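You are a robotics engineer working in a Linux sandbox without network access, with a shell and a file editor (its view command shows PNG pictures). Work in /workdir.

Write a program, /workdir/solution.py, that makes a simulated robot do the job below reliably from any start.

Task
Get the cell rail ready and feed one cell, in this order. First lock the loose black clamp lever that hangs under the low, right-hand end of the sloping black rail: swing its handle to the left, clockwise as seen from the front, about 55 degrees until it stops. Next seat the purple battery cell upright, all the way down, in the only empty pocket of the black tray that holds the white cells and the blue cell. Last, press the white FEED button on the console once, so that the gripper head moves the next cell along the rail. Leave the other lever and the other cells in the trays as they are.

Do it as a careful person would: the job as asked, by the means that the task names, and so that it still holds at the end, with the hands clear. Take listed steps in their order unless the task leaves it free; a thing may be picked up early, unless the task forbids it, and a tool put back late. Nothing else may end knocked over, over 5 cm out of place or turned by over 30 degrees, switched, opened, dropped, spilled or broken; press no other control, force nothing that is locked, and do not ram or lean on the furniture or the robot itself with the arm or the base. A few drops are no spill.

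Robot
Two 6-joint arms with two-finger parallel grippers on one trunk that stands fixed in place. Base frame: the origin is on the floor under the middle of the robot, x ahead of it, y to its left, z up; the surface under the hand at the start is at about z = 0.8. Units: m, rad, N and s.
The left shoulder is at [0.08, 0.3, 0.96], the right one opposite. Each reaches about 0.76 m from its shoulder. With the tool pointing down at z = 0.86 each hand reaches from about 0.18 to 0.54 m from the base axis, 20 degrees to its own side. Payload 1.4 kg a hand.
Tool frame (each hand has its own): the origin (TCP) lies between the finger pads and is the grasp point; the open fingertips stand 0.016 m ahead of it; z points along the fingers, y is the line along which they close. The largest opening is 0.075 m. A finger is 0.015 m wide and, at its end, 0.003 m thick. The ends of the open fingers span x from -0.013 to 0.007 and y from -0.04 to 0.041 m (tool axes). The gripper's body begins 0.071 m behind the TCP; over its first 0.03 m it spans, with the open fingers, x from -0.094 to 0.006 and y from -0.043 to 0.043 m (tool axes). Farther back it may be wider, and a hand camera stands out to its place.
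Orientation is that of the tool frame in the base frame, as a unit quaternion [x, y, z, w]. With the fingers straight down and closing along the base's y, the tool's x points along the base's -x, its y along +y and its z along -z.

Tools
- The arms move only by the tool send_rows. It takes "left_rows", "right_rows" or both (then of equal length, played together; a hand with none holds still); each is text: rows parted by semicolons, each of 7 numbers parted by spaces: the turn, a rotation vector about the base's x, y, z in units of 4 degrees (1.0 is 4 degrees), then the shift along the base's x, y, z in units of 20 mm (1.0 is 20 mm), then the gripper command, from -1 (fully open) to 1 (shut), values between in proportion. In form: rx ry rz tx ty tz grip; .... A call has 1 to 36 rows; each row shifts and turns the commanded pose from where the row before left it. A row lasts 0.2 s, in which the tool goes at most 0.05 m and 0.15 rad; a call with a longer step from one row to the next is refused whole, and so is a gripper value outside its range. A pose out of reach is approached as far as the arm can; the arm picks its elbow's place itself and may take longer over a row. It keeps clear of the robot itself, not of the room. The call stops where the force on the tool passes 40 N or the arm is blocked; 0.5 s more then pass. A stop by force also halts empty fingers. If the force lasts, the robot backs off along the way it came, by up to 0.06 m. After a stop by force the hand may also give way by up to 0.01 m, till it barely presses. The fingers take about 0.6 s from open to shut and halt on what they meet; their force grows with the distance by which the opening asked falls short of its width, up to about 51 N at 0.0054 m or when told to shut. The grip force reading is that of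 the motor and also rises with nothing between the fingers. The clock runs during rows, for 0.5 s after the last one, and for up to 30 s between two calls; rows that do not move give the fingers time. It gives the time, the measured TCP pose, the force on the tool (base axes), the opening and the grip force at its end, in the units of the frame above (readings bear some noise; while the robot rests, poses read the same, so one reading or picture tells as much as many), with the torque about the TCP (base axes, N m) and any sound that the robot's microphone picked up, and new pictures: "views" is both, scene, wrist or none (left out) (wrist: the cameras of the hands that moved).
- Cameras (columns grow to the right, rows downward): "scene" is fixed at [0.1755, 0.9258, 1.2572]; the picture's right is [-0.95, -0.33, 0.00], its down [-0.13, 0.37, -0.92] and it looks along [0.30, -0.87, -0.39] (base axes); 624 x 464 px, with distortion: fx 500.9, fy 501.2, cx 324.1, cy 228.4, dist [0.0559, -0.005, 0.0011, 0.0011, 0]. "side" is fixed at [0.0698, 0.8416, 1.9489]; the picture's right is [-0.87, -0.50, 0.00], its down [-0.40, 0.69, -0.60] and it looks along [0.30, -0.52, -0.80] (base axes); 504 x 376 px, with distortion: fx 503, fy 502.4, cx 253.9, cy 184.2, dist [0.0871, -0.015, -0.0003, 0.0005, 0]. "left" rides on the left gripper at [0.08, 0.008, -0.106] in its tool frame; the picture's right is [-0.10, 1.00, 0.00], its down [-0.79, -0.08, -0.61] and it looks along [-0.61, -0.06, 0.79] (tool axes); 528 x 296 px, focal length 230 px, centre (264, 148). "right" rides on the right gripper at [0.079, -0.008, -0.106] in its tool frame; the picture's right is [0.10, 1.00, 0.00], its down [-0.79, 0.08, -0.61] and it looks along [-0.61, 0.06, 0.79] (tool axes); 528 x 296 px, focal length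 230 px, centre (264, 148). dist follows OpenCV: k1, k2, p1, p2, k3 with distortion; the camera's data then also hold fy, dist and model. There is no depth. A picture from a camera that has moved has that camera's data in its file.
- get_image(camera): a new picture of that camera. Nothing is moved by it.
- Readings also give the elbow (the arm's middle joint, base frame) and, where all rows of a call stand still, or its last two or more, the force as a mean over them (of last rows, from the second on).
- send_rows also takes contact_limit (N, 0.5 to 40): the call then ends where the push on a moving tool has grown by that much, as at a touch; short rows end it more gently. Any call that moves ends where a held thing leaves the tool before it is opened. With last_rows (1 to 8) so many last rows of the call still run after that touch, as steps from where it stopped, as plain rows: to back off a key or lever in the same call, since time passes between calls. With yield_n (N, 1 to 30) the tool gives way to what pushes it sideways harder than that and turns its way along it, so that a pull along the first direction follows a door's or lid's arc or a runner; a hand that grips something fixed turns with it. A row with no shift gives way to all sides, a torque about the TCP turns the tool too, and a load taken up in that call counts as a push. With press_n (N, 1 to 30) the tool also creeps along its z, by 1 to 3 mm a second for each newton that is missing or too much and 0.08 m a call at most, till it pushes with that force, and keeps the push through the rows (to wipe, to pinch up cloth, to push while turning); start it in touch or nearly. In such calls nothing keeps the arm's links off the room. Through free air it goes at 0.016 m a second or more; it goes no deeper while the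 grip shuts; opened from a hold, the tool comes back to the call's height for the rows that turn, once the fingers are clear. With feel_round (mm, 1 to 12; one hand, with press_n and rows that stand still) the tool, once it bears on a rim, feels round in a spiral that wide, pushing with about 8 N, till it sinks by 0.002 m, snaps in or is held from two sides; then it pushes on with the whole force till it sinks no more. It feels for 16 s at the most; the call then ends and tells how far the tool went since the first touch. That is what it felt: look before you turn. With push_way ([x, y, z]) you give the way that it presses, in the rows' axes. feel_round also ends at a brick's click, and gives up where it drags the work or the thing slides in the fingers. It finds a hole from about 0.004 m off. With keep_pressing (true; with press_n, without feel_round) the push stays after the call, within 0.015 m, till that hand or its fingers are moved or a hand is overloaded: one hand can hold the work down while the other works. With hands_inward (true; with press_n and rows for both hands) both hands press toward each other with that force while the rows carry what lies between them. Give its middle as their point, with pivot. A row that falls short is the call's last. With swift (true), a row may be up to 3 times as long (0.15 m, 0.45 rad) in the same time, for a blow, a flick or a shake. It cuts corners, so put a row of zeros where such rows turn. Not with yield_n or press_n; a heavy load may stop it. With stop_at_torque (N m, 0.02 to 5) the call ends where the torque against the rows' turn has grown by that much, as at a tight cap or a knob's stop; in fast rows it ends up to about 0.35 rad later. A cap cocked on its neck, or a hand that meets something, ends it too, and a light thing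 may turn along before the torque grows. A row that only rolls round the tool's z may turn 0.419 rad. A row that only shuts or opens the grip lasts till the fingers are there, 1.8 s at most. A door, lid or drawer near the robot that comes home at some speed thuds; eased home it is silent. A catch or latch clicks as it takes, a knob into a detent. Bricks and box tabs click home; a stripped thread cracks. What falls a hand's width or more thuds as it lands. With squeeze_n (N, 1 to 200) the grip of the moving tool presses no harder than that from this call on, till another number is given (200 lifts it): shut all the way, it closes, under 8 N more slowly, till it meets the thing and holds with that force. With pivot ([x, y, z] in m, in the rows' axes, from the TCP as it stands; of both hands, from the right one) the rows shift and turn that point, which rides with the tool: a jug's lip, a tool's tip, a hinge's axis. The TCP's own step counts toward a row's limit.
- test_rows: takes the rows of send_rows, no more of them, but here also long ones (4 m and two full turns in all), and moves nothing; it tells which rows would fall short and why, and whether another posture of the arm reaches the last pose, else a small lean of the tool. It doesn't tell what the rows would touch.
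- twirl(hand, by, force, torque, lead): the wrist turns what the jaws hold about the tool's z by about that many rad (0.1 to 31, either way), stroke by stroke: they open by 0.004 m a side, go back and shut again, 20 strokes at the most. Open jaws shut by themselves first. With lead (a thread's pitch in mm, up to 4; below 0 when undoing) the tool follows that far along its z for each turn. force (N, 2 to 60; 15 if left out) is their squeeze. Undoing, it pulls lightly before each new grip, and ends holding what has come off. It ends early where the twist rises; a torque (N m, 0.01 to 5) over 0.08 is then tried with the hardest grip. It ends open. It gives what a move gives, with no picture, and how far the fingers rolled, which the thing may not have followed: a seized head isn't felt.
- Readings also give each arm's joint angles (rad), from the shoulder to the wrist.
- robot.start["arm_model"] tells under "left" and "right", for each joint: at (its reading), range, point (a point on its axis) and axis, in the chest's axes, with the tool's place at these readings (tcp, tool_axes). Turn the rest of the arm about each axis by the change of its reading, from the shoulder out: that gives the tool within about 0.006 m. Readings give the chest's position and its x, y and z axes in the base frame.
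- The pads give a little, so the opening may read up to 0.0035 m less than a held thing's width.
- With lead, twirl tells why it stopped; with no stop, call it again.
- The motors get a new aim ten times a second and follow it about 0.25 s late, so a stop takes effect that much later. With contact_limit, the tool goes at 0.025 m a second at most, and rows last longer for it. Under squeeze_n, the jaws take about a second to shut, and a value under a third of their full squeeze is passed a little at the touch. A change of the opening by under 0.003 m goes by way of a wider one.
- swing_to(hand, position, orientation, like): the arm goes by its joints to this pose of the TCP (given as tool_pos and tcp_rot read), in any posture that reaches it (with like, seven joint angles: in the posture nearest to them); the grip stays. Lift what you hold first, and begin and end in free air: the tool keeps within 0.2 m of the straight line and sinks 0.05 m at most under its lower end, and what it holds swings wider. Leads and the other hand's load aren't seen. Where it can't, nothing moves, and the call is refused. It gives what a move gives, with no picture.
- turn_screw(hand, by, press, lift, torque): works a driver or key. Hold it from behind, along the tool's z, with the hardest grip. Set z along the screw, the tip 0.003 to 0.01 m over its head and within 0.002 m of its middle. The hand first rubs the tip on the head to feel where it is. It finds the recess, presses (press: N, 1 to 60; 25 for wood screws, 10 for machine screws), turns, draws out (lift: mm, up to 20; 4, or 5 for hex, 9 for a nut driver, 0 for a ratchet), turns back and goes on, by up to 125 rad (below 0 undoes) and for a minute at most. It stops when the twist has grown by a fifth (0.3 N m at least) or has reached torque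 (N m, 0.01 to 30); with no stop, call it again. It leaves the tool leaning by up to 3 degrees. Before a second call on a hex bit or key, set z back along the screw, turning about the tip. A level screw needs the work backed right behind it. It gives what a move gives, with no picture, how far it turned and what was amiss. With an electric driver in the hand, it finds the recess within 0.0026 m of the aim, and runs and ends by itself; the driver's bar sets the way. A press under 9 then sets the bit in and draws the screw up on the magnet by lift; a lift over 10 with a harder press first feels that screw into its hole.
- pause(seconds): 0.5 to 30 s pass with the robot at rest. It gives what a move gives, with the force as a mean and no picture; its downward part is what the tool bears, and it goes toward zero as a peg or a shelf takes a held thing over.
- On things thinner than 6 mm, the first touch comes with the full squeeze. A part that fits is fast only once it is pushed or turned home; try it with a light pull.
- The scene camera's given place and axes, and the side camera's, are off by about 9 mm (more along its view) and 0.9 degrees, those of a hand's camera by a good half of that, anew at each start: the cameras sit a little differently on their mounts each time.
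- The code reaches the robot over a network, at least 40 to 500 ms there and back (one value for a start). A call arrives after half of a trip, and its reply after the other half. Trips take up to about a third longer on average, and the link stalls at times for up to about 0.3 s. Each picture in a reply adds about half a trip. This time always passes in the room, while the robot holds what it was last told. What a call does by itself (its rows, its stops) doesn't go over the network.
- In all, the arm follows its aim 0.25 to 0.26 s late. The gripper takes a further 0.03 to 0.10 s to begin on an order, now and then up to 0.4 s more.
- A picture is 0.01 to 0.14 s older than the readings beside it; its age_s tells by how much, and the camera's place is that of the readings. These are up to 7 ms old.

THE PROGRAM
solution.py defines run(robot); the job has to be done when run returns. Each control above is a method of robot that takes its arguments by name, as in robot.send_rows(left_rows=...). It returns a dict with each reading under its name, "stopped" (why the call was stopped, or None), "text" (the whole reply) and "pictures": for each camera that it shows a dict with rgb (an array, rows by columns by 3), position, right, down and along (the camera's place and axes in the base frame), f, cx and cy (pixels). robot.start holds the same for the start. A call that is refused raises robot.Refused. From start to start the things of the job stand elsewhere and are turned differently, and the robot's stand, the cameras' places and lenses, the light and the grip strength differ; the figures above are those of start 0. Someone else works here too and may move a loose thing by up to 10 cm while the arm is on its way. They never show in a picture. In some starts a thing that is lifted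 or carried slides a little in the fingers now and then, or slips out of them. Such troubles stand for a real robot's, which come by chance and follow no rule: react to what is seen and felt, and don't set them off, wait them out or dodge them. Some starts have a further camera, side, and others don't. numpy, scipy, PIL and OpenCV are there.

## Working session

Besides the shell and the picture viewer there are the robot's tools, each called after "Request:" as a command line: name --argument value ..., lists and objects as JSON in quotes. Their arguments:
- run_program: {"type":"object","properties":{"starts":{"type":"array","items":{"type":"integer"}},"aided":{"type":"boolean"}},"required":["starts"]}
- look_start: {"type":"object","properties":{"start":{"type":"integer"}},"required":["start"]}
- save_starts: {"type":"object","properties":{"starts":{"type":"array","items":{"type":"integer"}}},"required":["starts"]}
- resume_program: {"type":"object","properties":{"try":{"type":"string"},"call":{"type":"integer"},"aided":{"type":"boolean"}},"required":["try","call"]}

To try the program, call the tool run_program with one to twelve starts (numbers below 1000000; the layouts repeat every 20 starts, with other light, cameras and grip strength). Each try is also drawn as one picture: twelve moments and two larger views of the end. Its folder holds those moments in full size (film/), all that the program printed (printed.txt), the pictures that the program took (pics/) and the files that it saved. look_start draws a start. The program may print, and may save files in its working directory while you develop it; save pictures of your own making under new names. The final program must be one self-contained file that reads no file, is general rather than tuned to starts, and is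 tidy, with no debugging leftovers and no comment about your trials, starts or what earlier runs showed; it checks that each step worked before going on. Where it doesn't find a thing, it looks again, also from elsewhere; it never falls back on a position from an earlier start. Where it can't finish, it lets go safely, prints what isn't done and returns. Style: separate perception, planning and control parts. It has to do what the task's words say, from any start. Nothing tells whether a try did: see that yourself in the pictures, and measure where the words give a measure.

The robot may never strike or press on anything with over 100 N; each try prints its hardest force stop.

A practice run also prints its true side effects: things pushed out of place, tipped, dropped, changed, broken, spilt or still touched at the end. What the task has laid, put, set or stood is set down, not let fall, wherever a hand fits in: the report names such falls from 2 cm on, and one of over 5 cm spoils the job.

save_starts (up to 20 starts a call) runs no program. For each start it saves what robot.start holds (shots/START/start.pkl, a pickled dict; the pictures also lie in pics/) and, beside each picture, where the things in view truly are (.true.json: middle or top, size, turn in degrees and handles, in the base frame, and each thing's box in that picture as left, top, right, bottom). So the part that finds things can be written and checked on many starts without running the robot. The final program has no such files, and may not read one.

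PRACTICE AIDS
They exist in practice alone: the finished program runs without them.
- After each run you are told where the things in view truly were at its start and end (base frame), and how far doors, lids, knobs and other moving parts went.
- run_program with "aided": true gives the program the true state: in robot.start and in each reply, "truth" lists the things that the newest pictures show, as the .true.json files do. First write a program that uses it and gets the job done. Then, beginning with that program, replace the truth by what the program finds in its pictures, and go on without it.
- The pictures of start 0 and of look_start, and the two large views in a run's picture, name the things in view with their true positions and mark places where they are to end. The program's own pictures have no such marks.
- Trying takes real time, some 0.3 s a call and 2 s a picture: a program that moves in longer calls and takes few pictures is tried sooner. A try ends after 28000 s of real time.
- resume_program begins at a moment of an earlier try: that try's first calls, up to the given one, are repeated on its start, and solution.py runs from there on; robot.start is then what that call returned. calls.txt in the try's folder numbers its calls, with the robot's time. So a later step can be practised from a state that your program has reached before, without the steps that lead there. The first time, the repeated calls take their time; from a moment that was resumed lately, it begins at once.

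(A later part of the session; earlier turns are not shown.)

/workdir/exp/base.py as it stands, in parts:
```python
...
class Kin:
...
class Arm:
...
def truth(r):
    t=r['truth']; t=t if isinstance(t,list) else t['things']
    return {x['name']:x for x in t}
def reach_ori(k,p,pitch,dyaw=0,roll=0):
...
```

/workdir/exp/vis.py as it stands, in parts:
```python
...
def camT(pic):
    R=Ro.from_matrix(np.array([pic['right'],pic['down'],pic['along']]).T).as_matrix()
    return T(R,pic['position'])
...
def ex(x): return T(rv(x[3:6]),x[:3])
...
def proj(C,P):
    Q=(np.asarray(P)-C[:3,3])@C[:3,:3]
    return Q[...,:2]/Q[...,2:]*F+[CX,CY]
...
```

View /workdir/v/a.png

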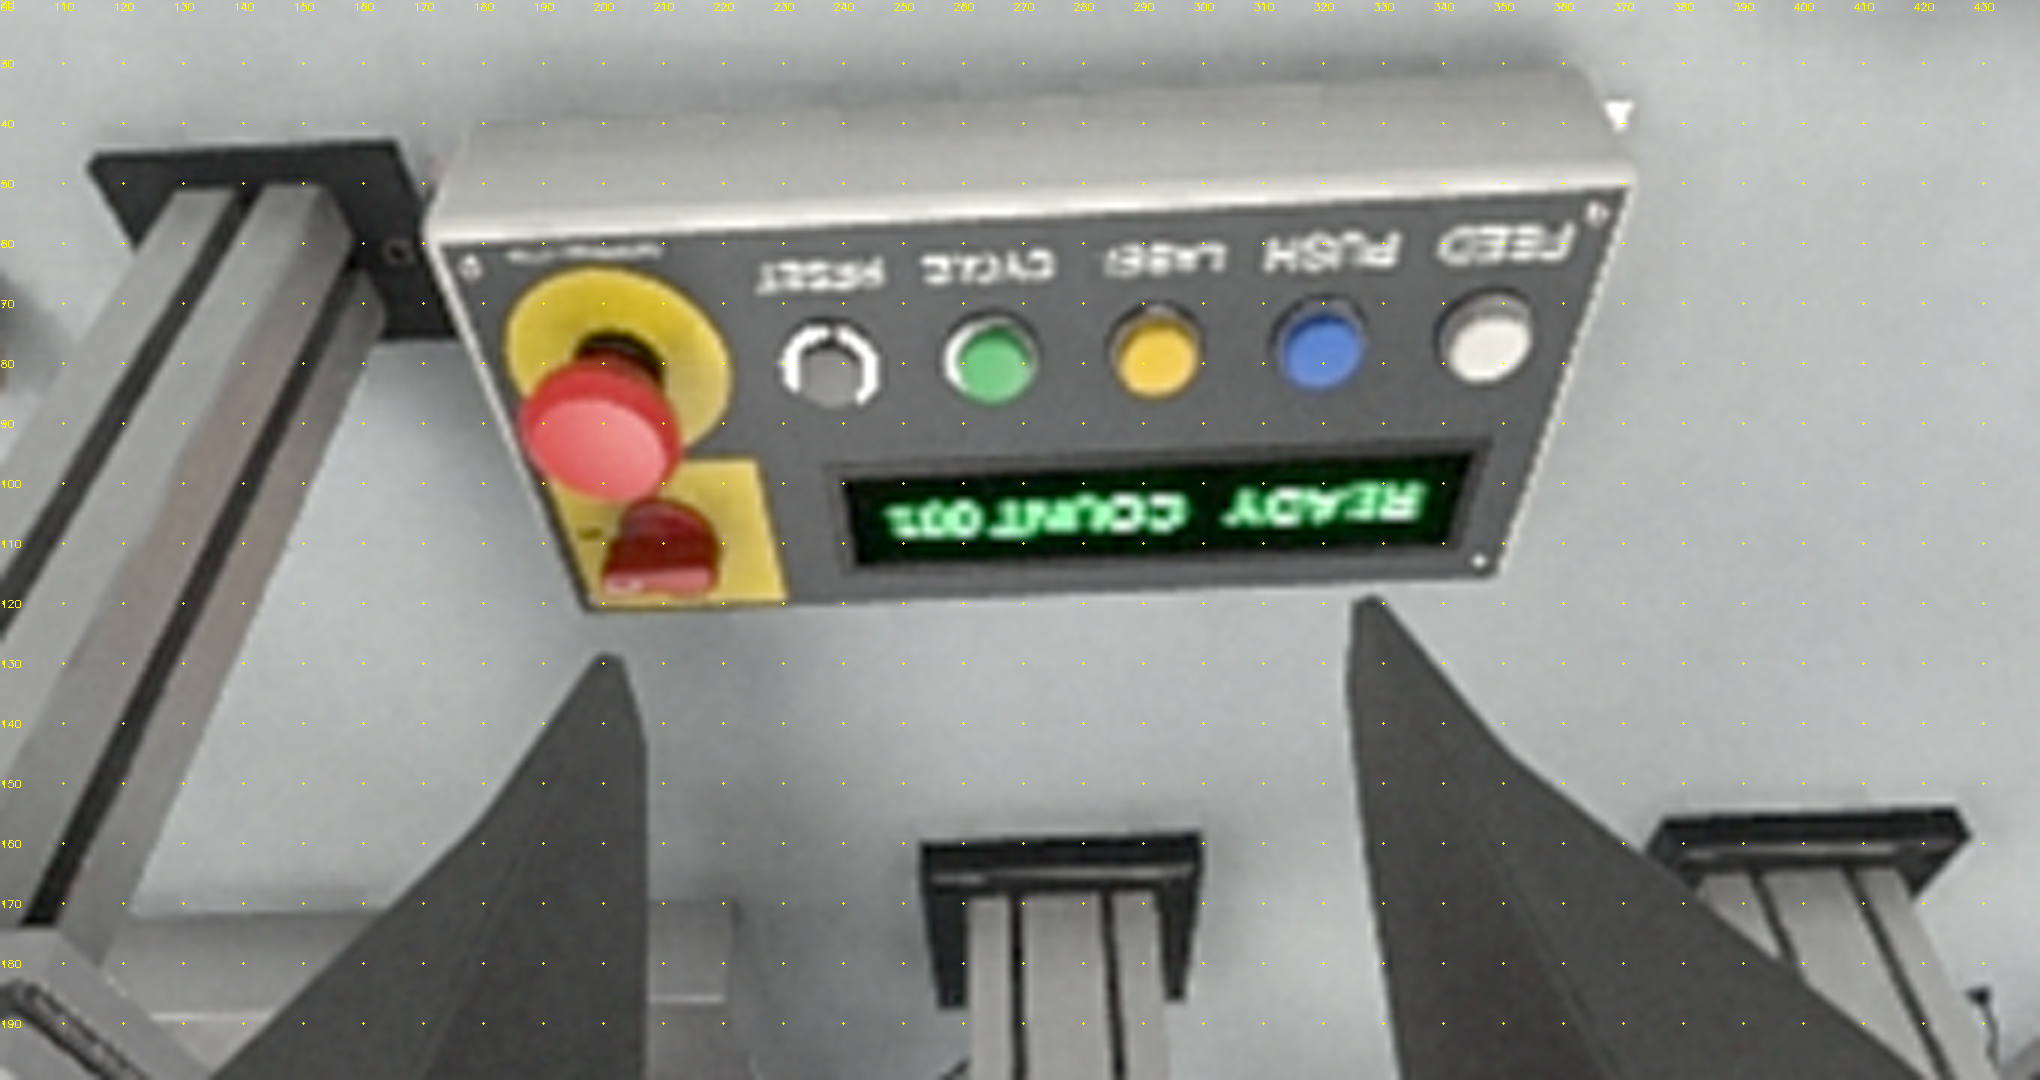

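View /workdir/v/b.png

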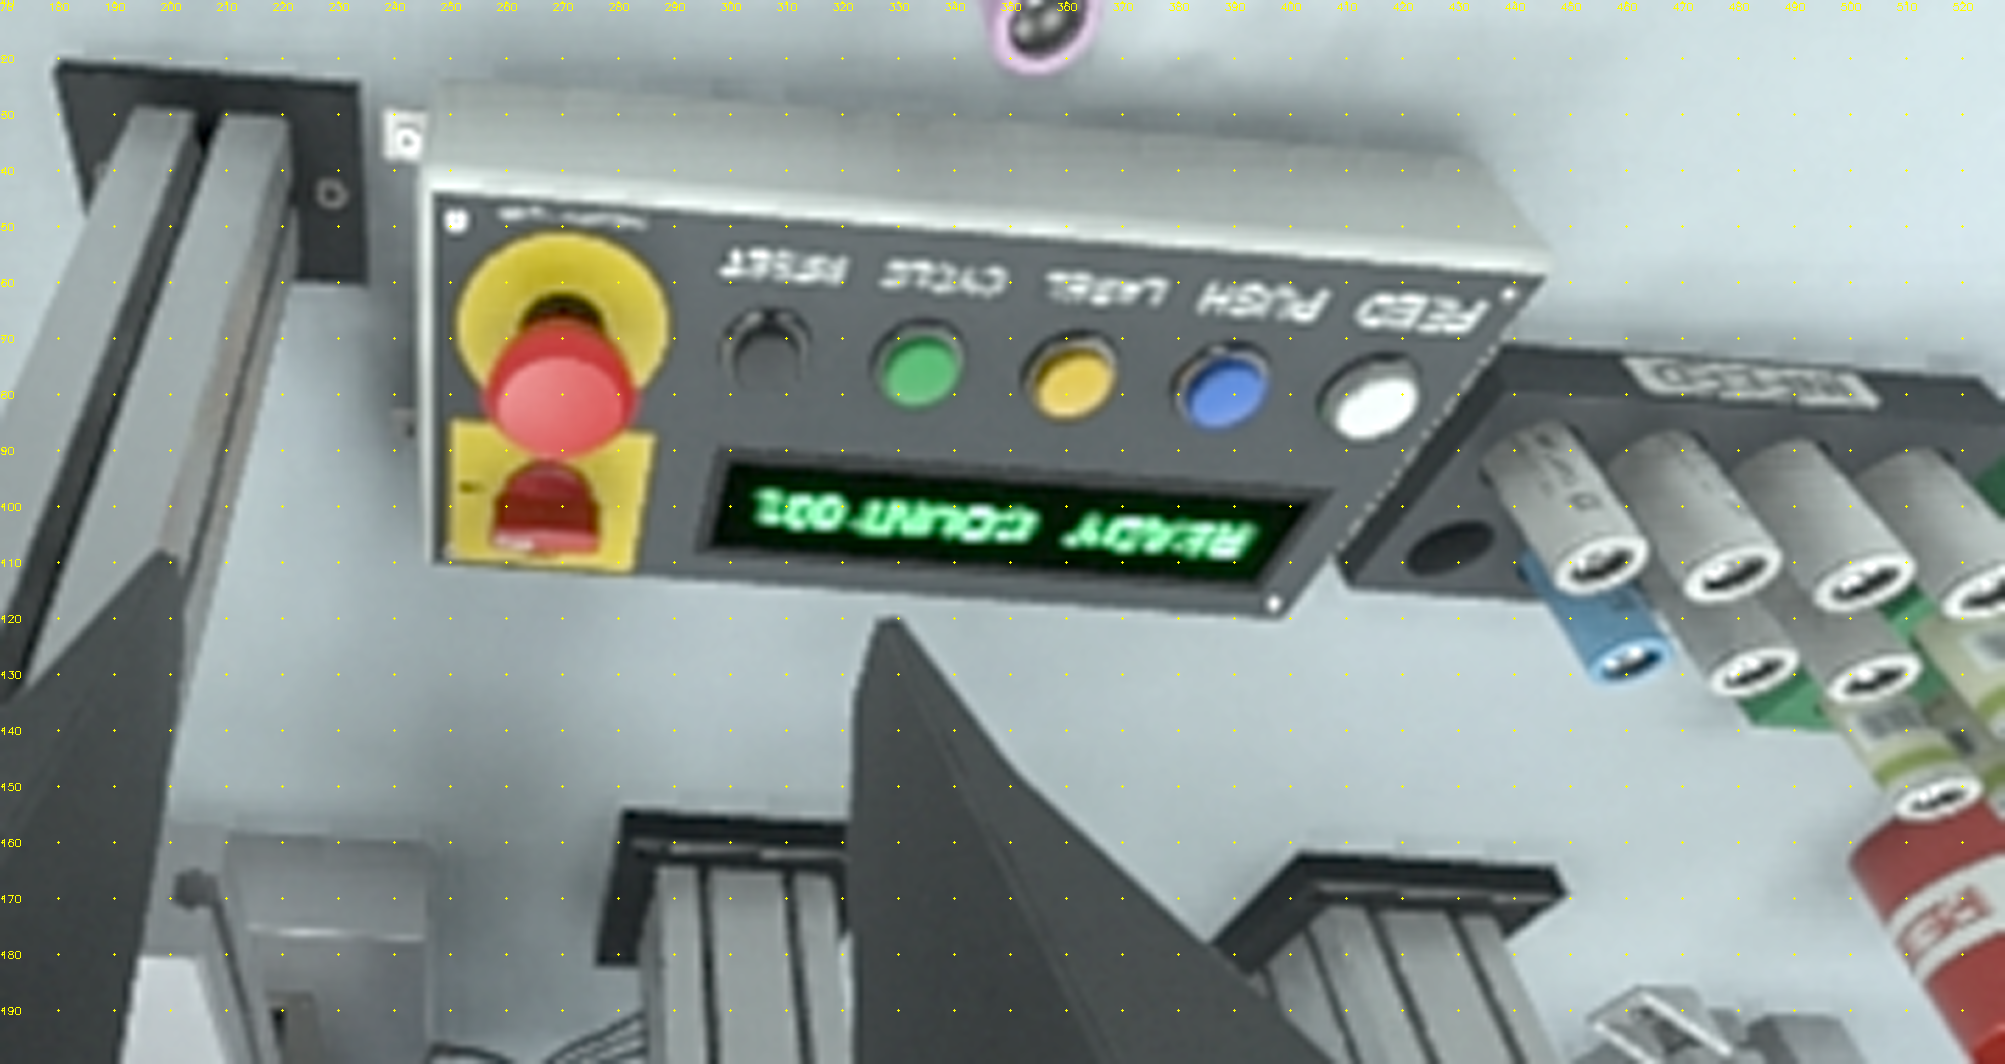

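```bash
cd /workdir; cat > exp/man.py <<'E'
from vis import *
L0=pickle.load(open('runs/004_start0/log.pkl','rb'));L2=pickle.load(open('runs/004_start2/log.pkl','rb'))
V,X=pickle.load(open('exp/fing.pkl','rb'))
C=[camT(L0[10]['pictures']['left'])@ex(X[0]),camT(L2[10]['pictures']['right'])@ex(X[5])]
O=[np.array([.517,.421,.8]),np.array([.517,-.079,.8])]
par=dict(x0=-.03,x1=.08,y0=-.24,y1=.02,zp=.053,dx0=.04,dx1=.065,dy0=-.17,dy1=0,ax=.3,ay0=-.16,ay1=-.05,bx=.3,by0=.1,by1=.2,cx0=0,cx1=.05,cy0=-.34,cy1=-.26,tx0=0,ty0=.05,ty1=.22,tx1=.1,tz=.026,px=.075)
def pts(p):
    g=type('o',(),p)
    return {'w':(0,0,.0605),'b':(0,-.04,.060),'y':(0,-.08,.060),'g':(0,-.12,.060),'p00':(g.x0,g.y0,.053),'p01':(g.x0,g.y1,.053),'p11':(g.x1,g.y1,.053),'p10':(g.x1,g.y0,.053),
     'd00':(g.dx0,g.dy0,.054),'d01':(g.dx0,g.dy1,.054),'d11':(g.dx1,g.dy1,.054),'d10':(g.dx1,g.dy0,.054),'a0':(g.ax,g.ay0,0),'a1':(g.ax,g.ay1,0),'b0':(g.bx,g.by0,0),'b1':(g.bx,g.by1,0),'c00':(g.cx0,g.cy0,0),'c01':(g.cx0,g.cy1,0),'c11':(g.cx1,g.cy1,.008),
     't00':(g.tx0,g.ty0,0),'t01':(g.tx0,g.ty1,0),'t10':(g.tx1,g.ty0,0),'t10t':(g.tx1,g.ty0,g.tz),'pk':(.075,.082,g.tz),'blue':(.075,.12,.073),'c1':(.037,.082,.073)}
obs=[dict(w=(347.7,77.3),b=(319.7,78),y=(292.2,79.3),g=(265.2,80.5),p00=(172.3,60),p01=(370.7,50.5),p11=(349,115.3),p10=(196.5,121.8),d00=(239.7,99.3),d01=(345.2,95),d11=(340.2,109.5),d10=(242.3,113.8),a0=(252.7,160),a1=(299.3,158),b0=(376.5,156),b1=(425.5,154),c00=(115,45.3),c01=(165.3,42.7)),
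dict(w=(415,81),b=(388.5,79.5),y=(361.3,77.8),g=(334,75.8),p00=(246.7,43.7),p01=(445.7,58.5),p11=(398.3,120),p10=(246.7,110),d00=(300,92),d01=(403.7,99),d11=(392.7,113.7),d10=(296,107.5),a0=(280.5,154),b0=(401.5,161.5),b1=(447,164.5),c00=(179.3,20.3),c01=(233.7,24.5),c11=(235.3,60.5),t00=(437,71),t01=(522.5,76.7),t10=(408,108.7),t10t=(410.5,114.2),pk=(428.5,107.3),blue=(460.5,127.5),c1=(455.5,110.3))]
K=list(par)
def res(x):
    P=pts(dict(zip(K,x[12:])))
    return np.concatenate([proj(C[i]@ex(x[6*i:6*i+6]),O[i]+P[k])-v for i in(0,1) for k,v in obs[i].items()]+[1e-3*(x[12:]-list(par.values()))])
s=least_squares(res,np.r_[np.zeros(12),list(par.values())]);print(s.x[:12].reshape(4,3),s.fun.std());print({k:round(float(v),4) for k,v in zip(K,s.x[12:])})
print(s.fun.round(1))
E
python3 exp/man.py; grep -ho '{"name": "black infeed tray",[^}]*}' shots/*/pics/*scene.true.json | head -3;  grep -ho '{"name": "green finished tray",[^}]*}' shots/*/pics/*scene.true.json | head -2
```

```text
[[-0.0008  0.0022 -0.0005]
 [ 0.0152  0.0162 -0.0409]
 [ 0.0032  0.0026 -0.003 ]
 [-0.0059 -0.0261  0.0151]] 0.34557301199518936
{'x0': -0.0352, 'x1': 0.0863, 'y0': -0.2475, 'y1': 0.0241, 'zp': 0.053, 'dx0': 0.0381, 'dx1': 0.0711, 'dy0': -0.1627, 'dy1': 0.006, 'ax': 0.2875, 'ay0': -0.164, 'ay1': -0.0422, 'bx': 0.2877, 'by0': 0.1565, 'by1': 0.2799, 'cx0': -0.0336, 'cx1': 0.0205, 'cy0': -0.3509, 'cy1': -0.271, 'tx0': 0.0165, 'ty0': 0.0682, 'ty1': 0.2183, 'tx1': 0.1025, 'tz': 0.0221, 'px': 0.075}
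[-0.  -0.4  0.2 -0.   0.2 -0.1 -0.1 -0.  -0.1  0.1  0.  -0.  -0.3  0.4 -0.1 -0.1  0.1 -0.1 -0.4 -0.3  0.1  0.6 -0.1  0.2 -0.  -0.2  0.   0.2  0.2 -0.3  0.   0.  -0.1 -0.   0.4 -0.   0.2  1.  -0.3
  0.3 -0.1  0.1  0.1  0.1  0.1 -0.1 -0.1  0.   0.3  0.1  0.1 -0.2 -0.2 -0.1 -0.1  0.2  0.5  0.1  0.2 -0.4  0.  -0.1 -0.2  0.2 -0.   0.1  0.1 -0.   0.1 -0.  -0.5  0.  -0.8 -0.6 -0.   0.  -0.3 -0.9
  1.1  1.6 -0.9 -1.6  0.6  0.3 -0.  -0.2 -0.   0.  -0.   0.   0.  -0.   0.   0.   0.  -0.  -0.   0.  -0.   0.   0.  -0.  -0.  -0.  -0.   0.   0.  -0.   0.  -0.   0. ]
{"name": "black infeed tray", "centre": [0.413, 0.56, 0.813], "size": [0.158, 0.082, 0.026], "yaw": -90.0, "tilt": 0, "foot_top_z": [0.8, 0.826], "box": [80, 353, 195, 429]}
{"name": "black infeed tray", "centre": [0.409, -0.09, 0.813], "size": [0.158, 0.082, 0.026], "yaw": -90.0, "tilt": 0, "foot_top_z": [0.8, 0.826], "box": [272, 279, 311, 303]}
{"name": "green finished tray", "centre": [0.471, 0.21, 0.813], "size": [0.082, 0.158, 0.026], "yaw": -90.0, "tilt": 0, "foot_top_z": [0.8, 0.826]}
{"name": "green finished tray", "centre": [0.488, 0.21, 0.813], "size": [0.082, 0.158, 0.026], "yaw": -90.0, "tilt": 0, "foot_top_z": [0.8, 0.826], "box": [281, 418, 428, 468]}
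```

```bash
cd /workdir; cat > exp/e2.py <<'E'
def run(robot):
    log=[dict(robot.start)]
    try:
        T=truth(robot.start)
        y0=T['white feed button']['centre'][1]
        h='left' if y0>0.2 else 'right'; sy=.3 if h=='left' else -.3
        a=Arm(robot,h,log); k=Kin(robot.start,h)
        def go(p,pitch,dyaw=0,roll=0,views='wrist',**kw): return a.go(p,reach_ori(k,p,pitch,dyaw,roll),views=views,hold=2,**kw)
        go([.39,sy,.99],0)
        px,py,_=T['black infeed tray pocket eight']['top']
        go([.42,y0-.1,1.05],15)
        go([.40,y0-.1,1.00],25)
        go([.42,y0-.1,1.05],15)
        go([.42,y0-.05,1.05],15,roll=10)
        go([.42,y0-.1,1.05],15)
        go([.42,y0-.14,1.05],15,roll=-10)
        go([.42,y0-.1,1.05],15)
        go([.44,y0-.1,1.1],25)
        go([.42,y0-.1,1.05],15)
        go([.32,y0-.1,1.05],35)
        go([.33,y0-.1,.96],45)
        go([.42,y0-.1,.97],45)
        go([.46,y0-.1,.97],20,30)
        go([.46,y0-.05,.97],20,-35)
        go([.46,y0-.08,.99],15,0,50)
        go([.46,y0-.08,.99],15,0,-50)
        go([.50,y0-.02,.97],15)
        go([.517,y0,.92],15)
        go([.517,y0,.90],15)
        go([px-.1,py-.04,.98],15)
        go([px-.06,py-.03,.95],15)
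        go([px-.02,py-.01,.92],15)
        go([px,py,.915],15)
        go([px-.05,py-.03,1.0],15,views='none')
        ly=y0-.192
        go([.52,ly+.02,1.02],35)
        go([.62,ly,.98],45)
        go([.70,ly,.97],55)
        go([.72,ly+.03,.97],60)
        go([.72,ly-.03,.96],60,views='both')
        go([.74,ly-.03,.94],60,g=1)
        go([.5,ly,1.05],30)
    finally:
        pickle.dump(log,open('log.pkl','wb'))
E
cat exp/base.py exp/e2.py > solution.py
```

```text
(no output)
```

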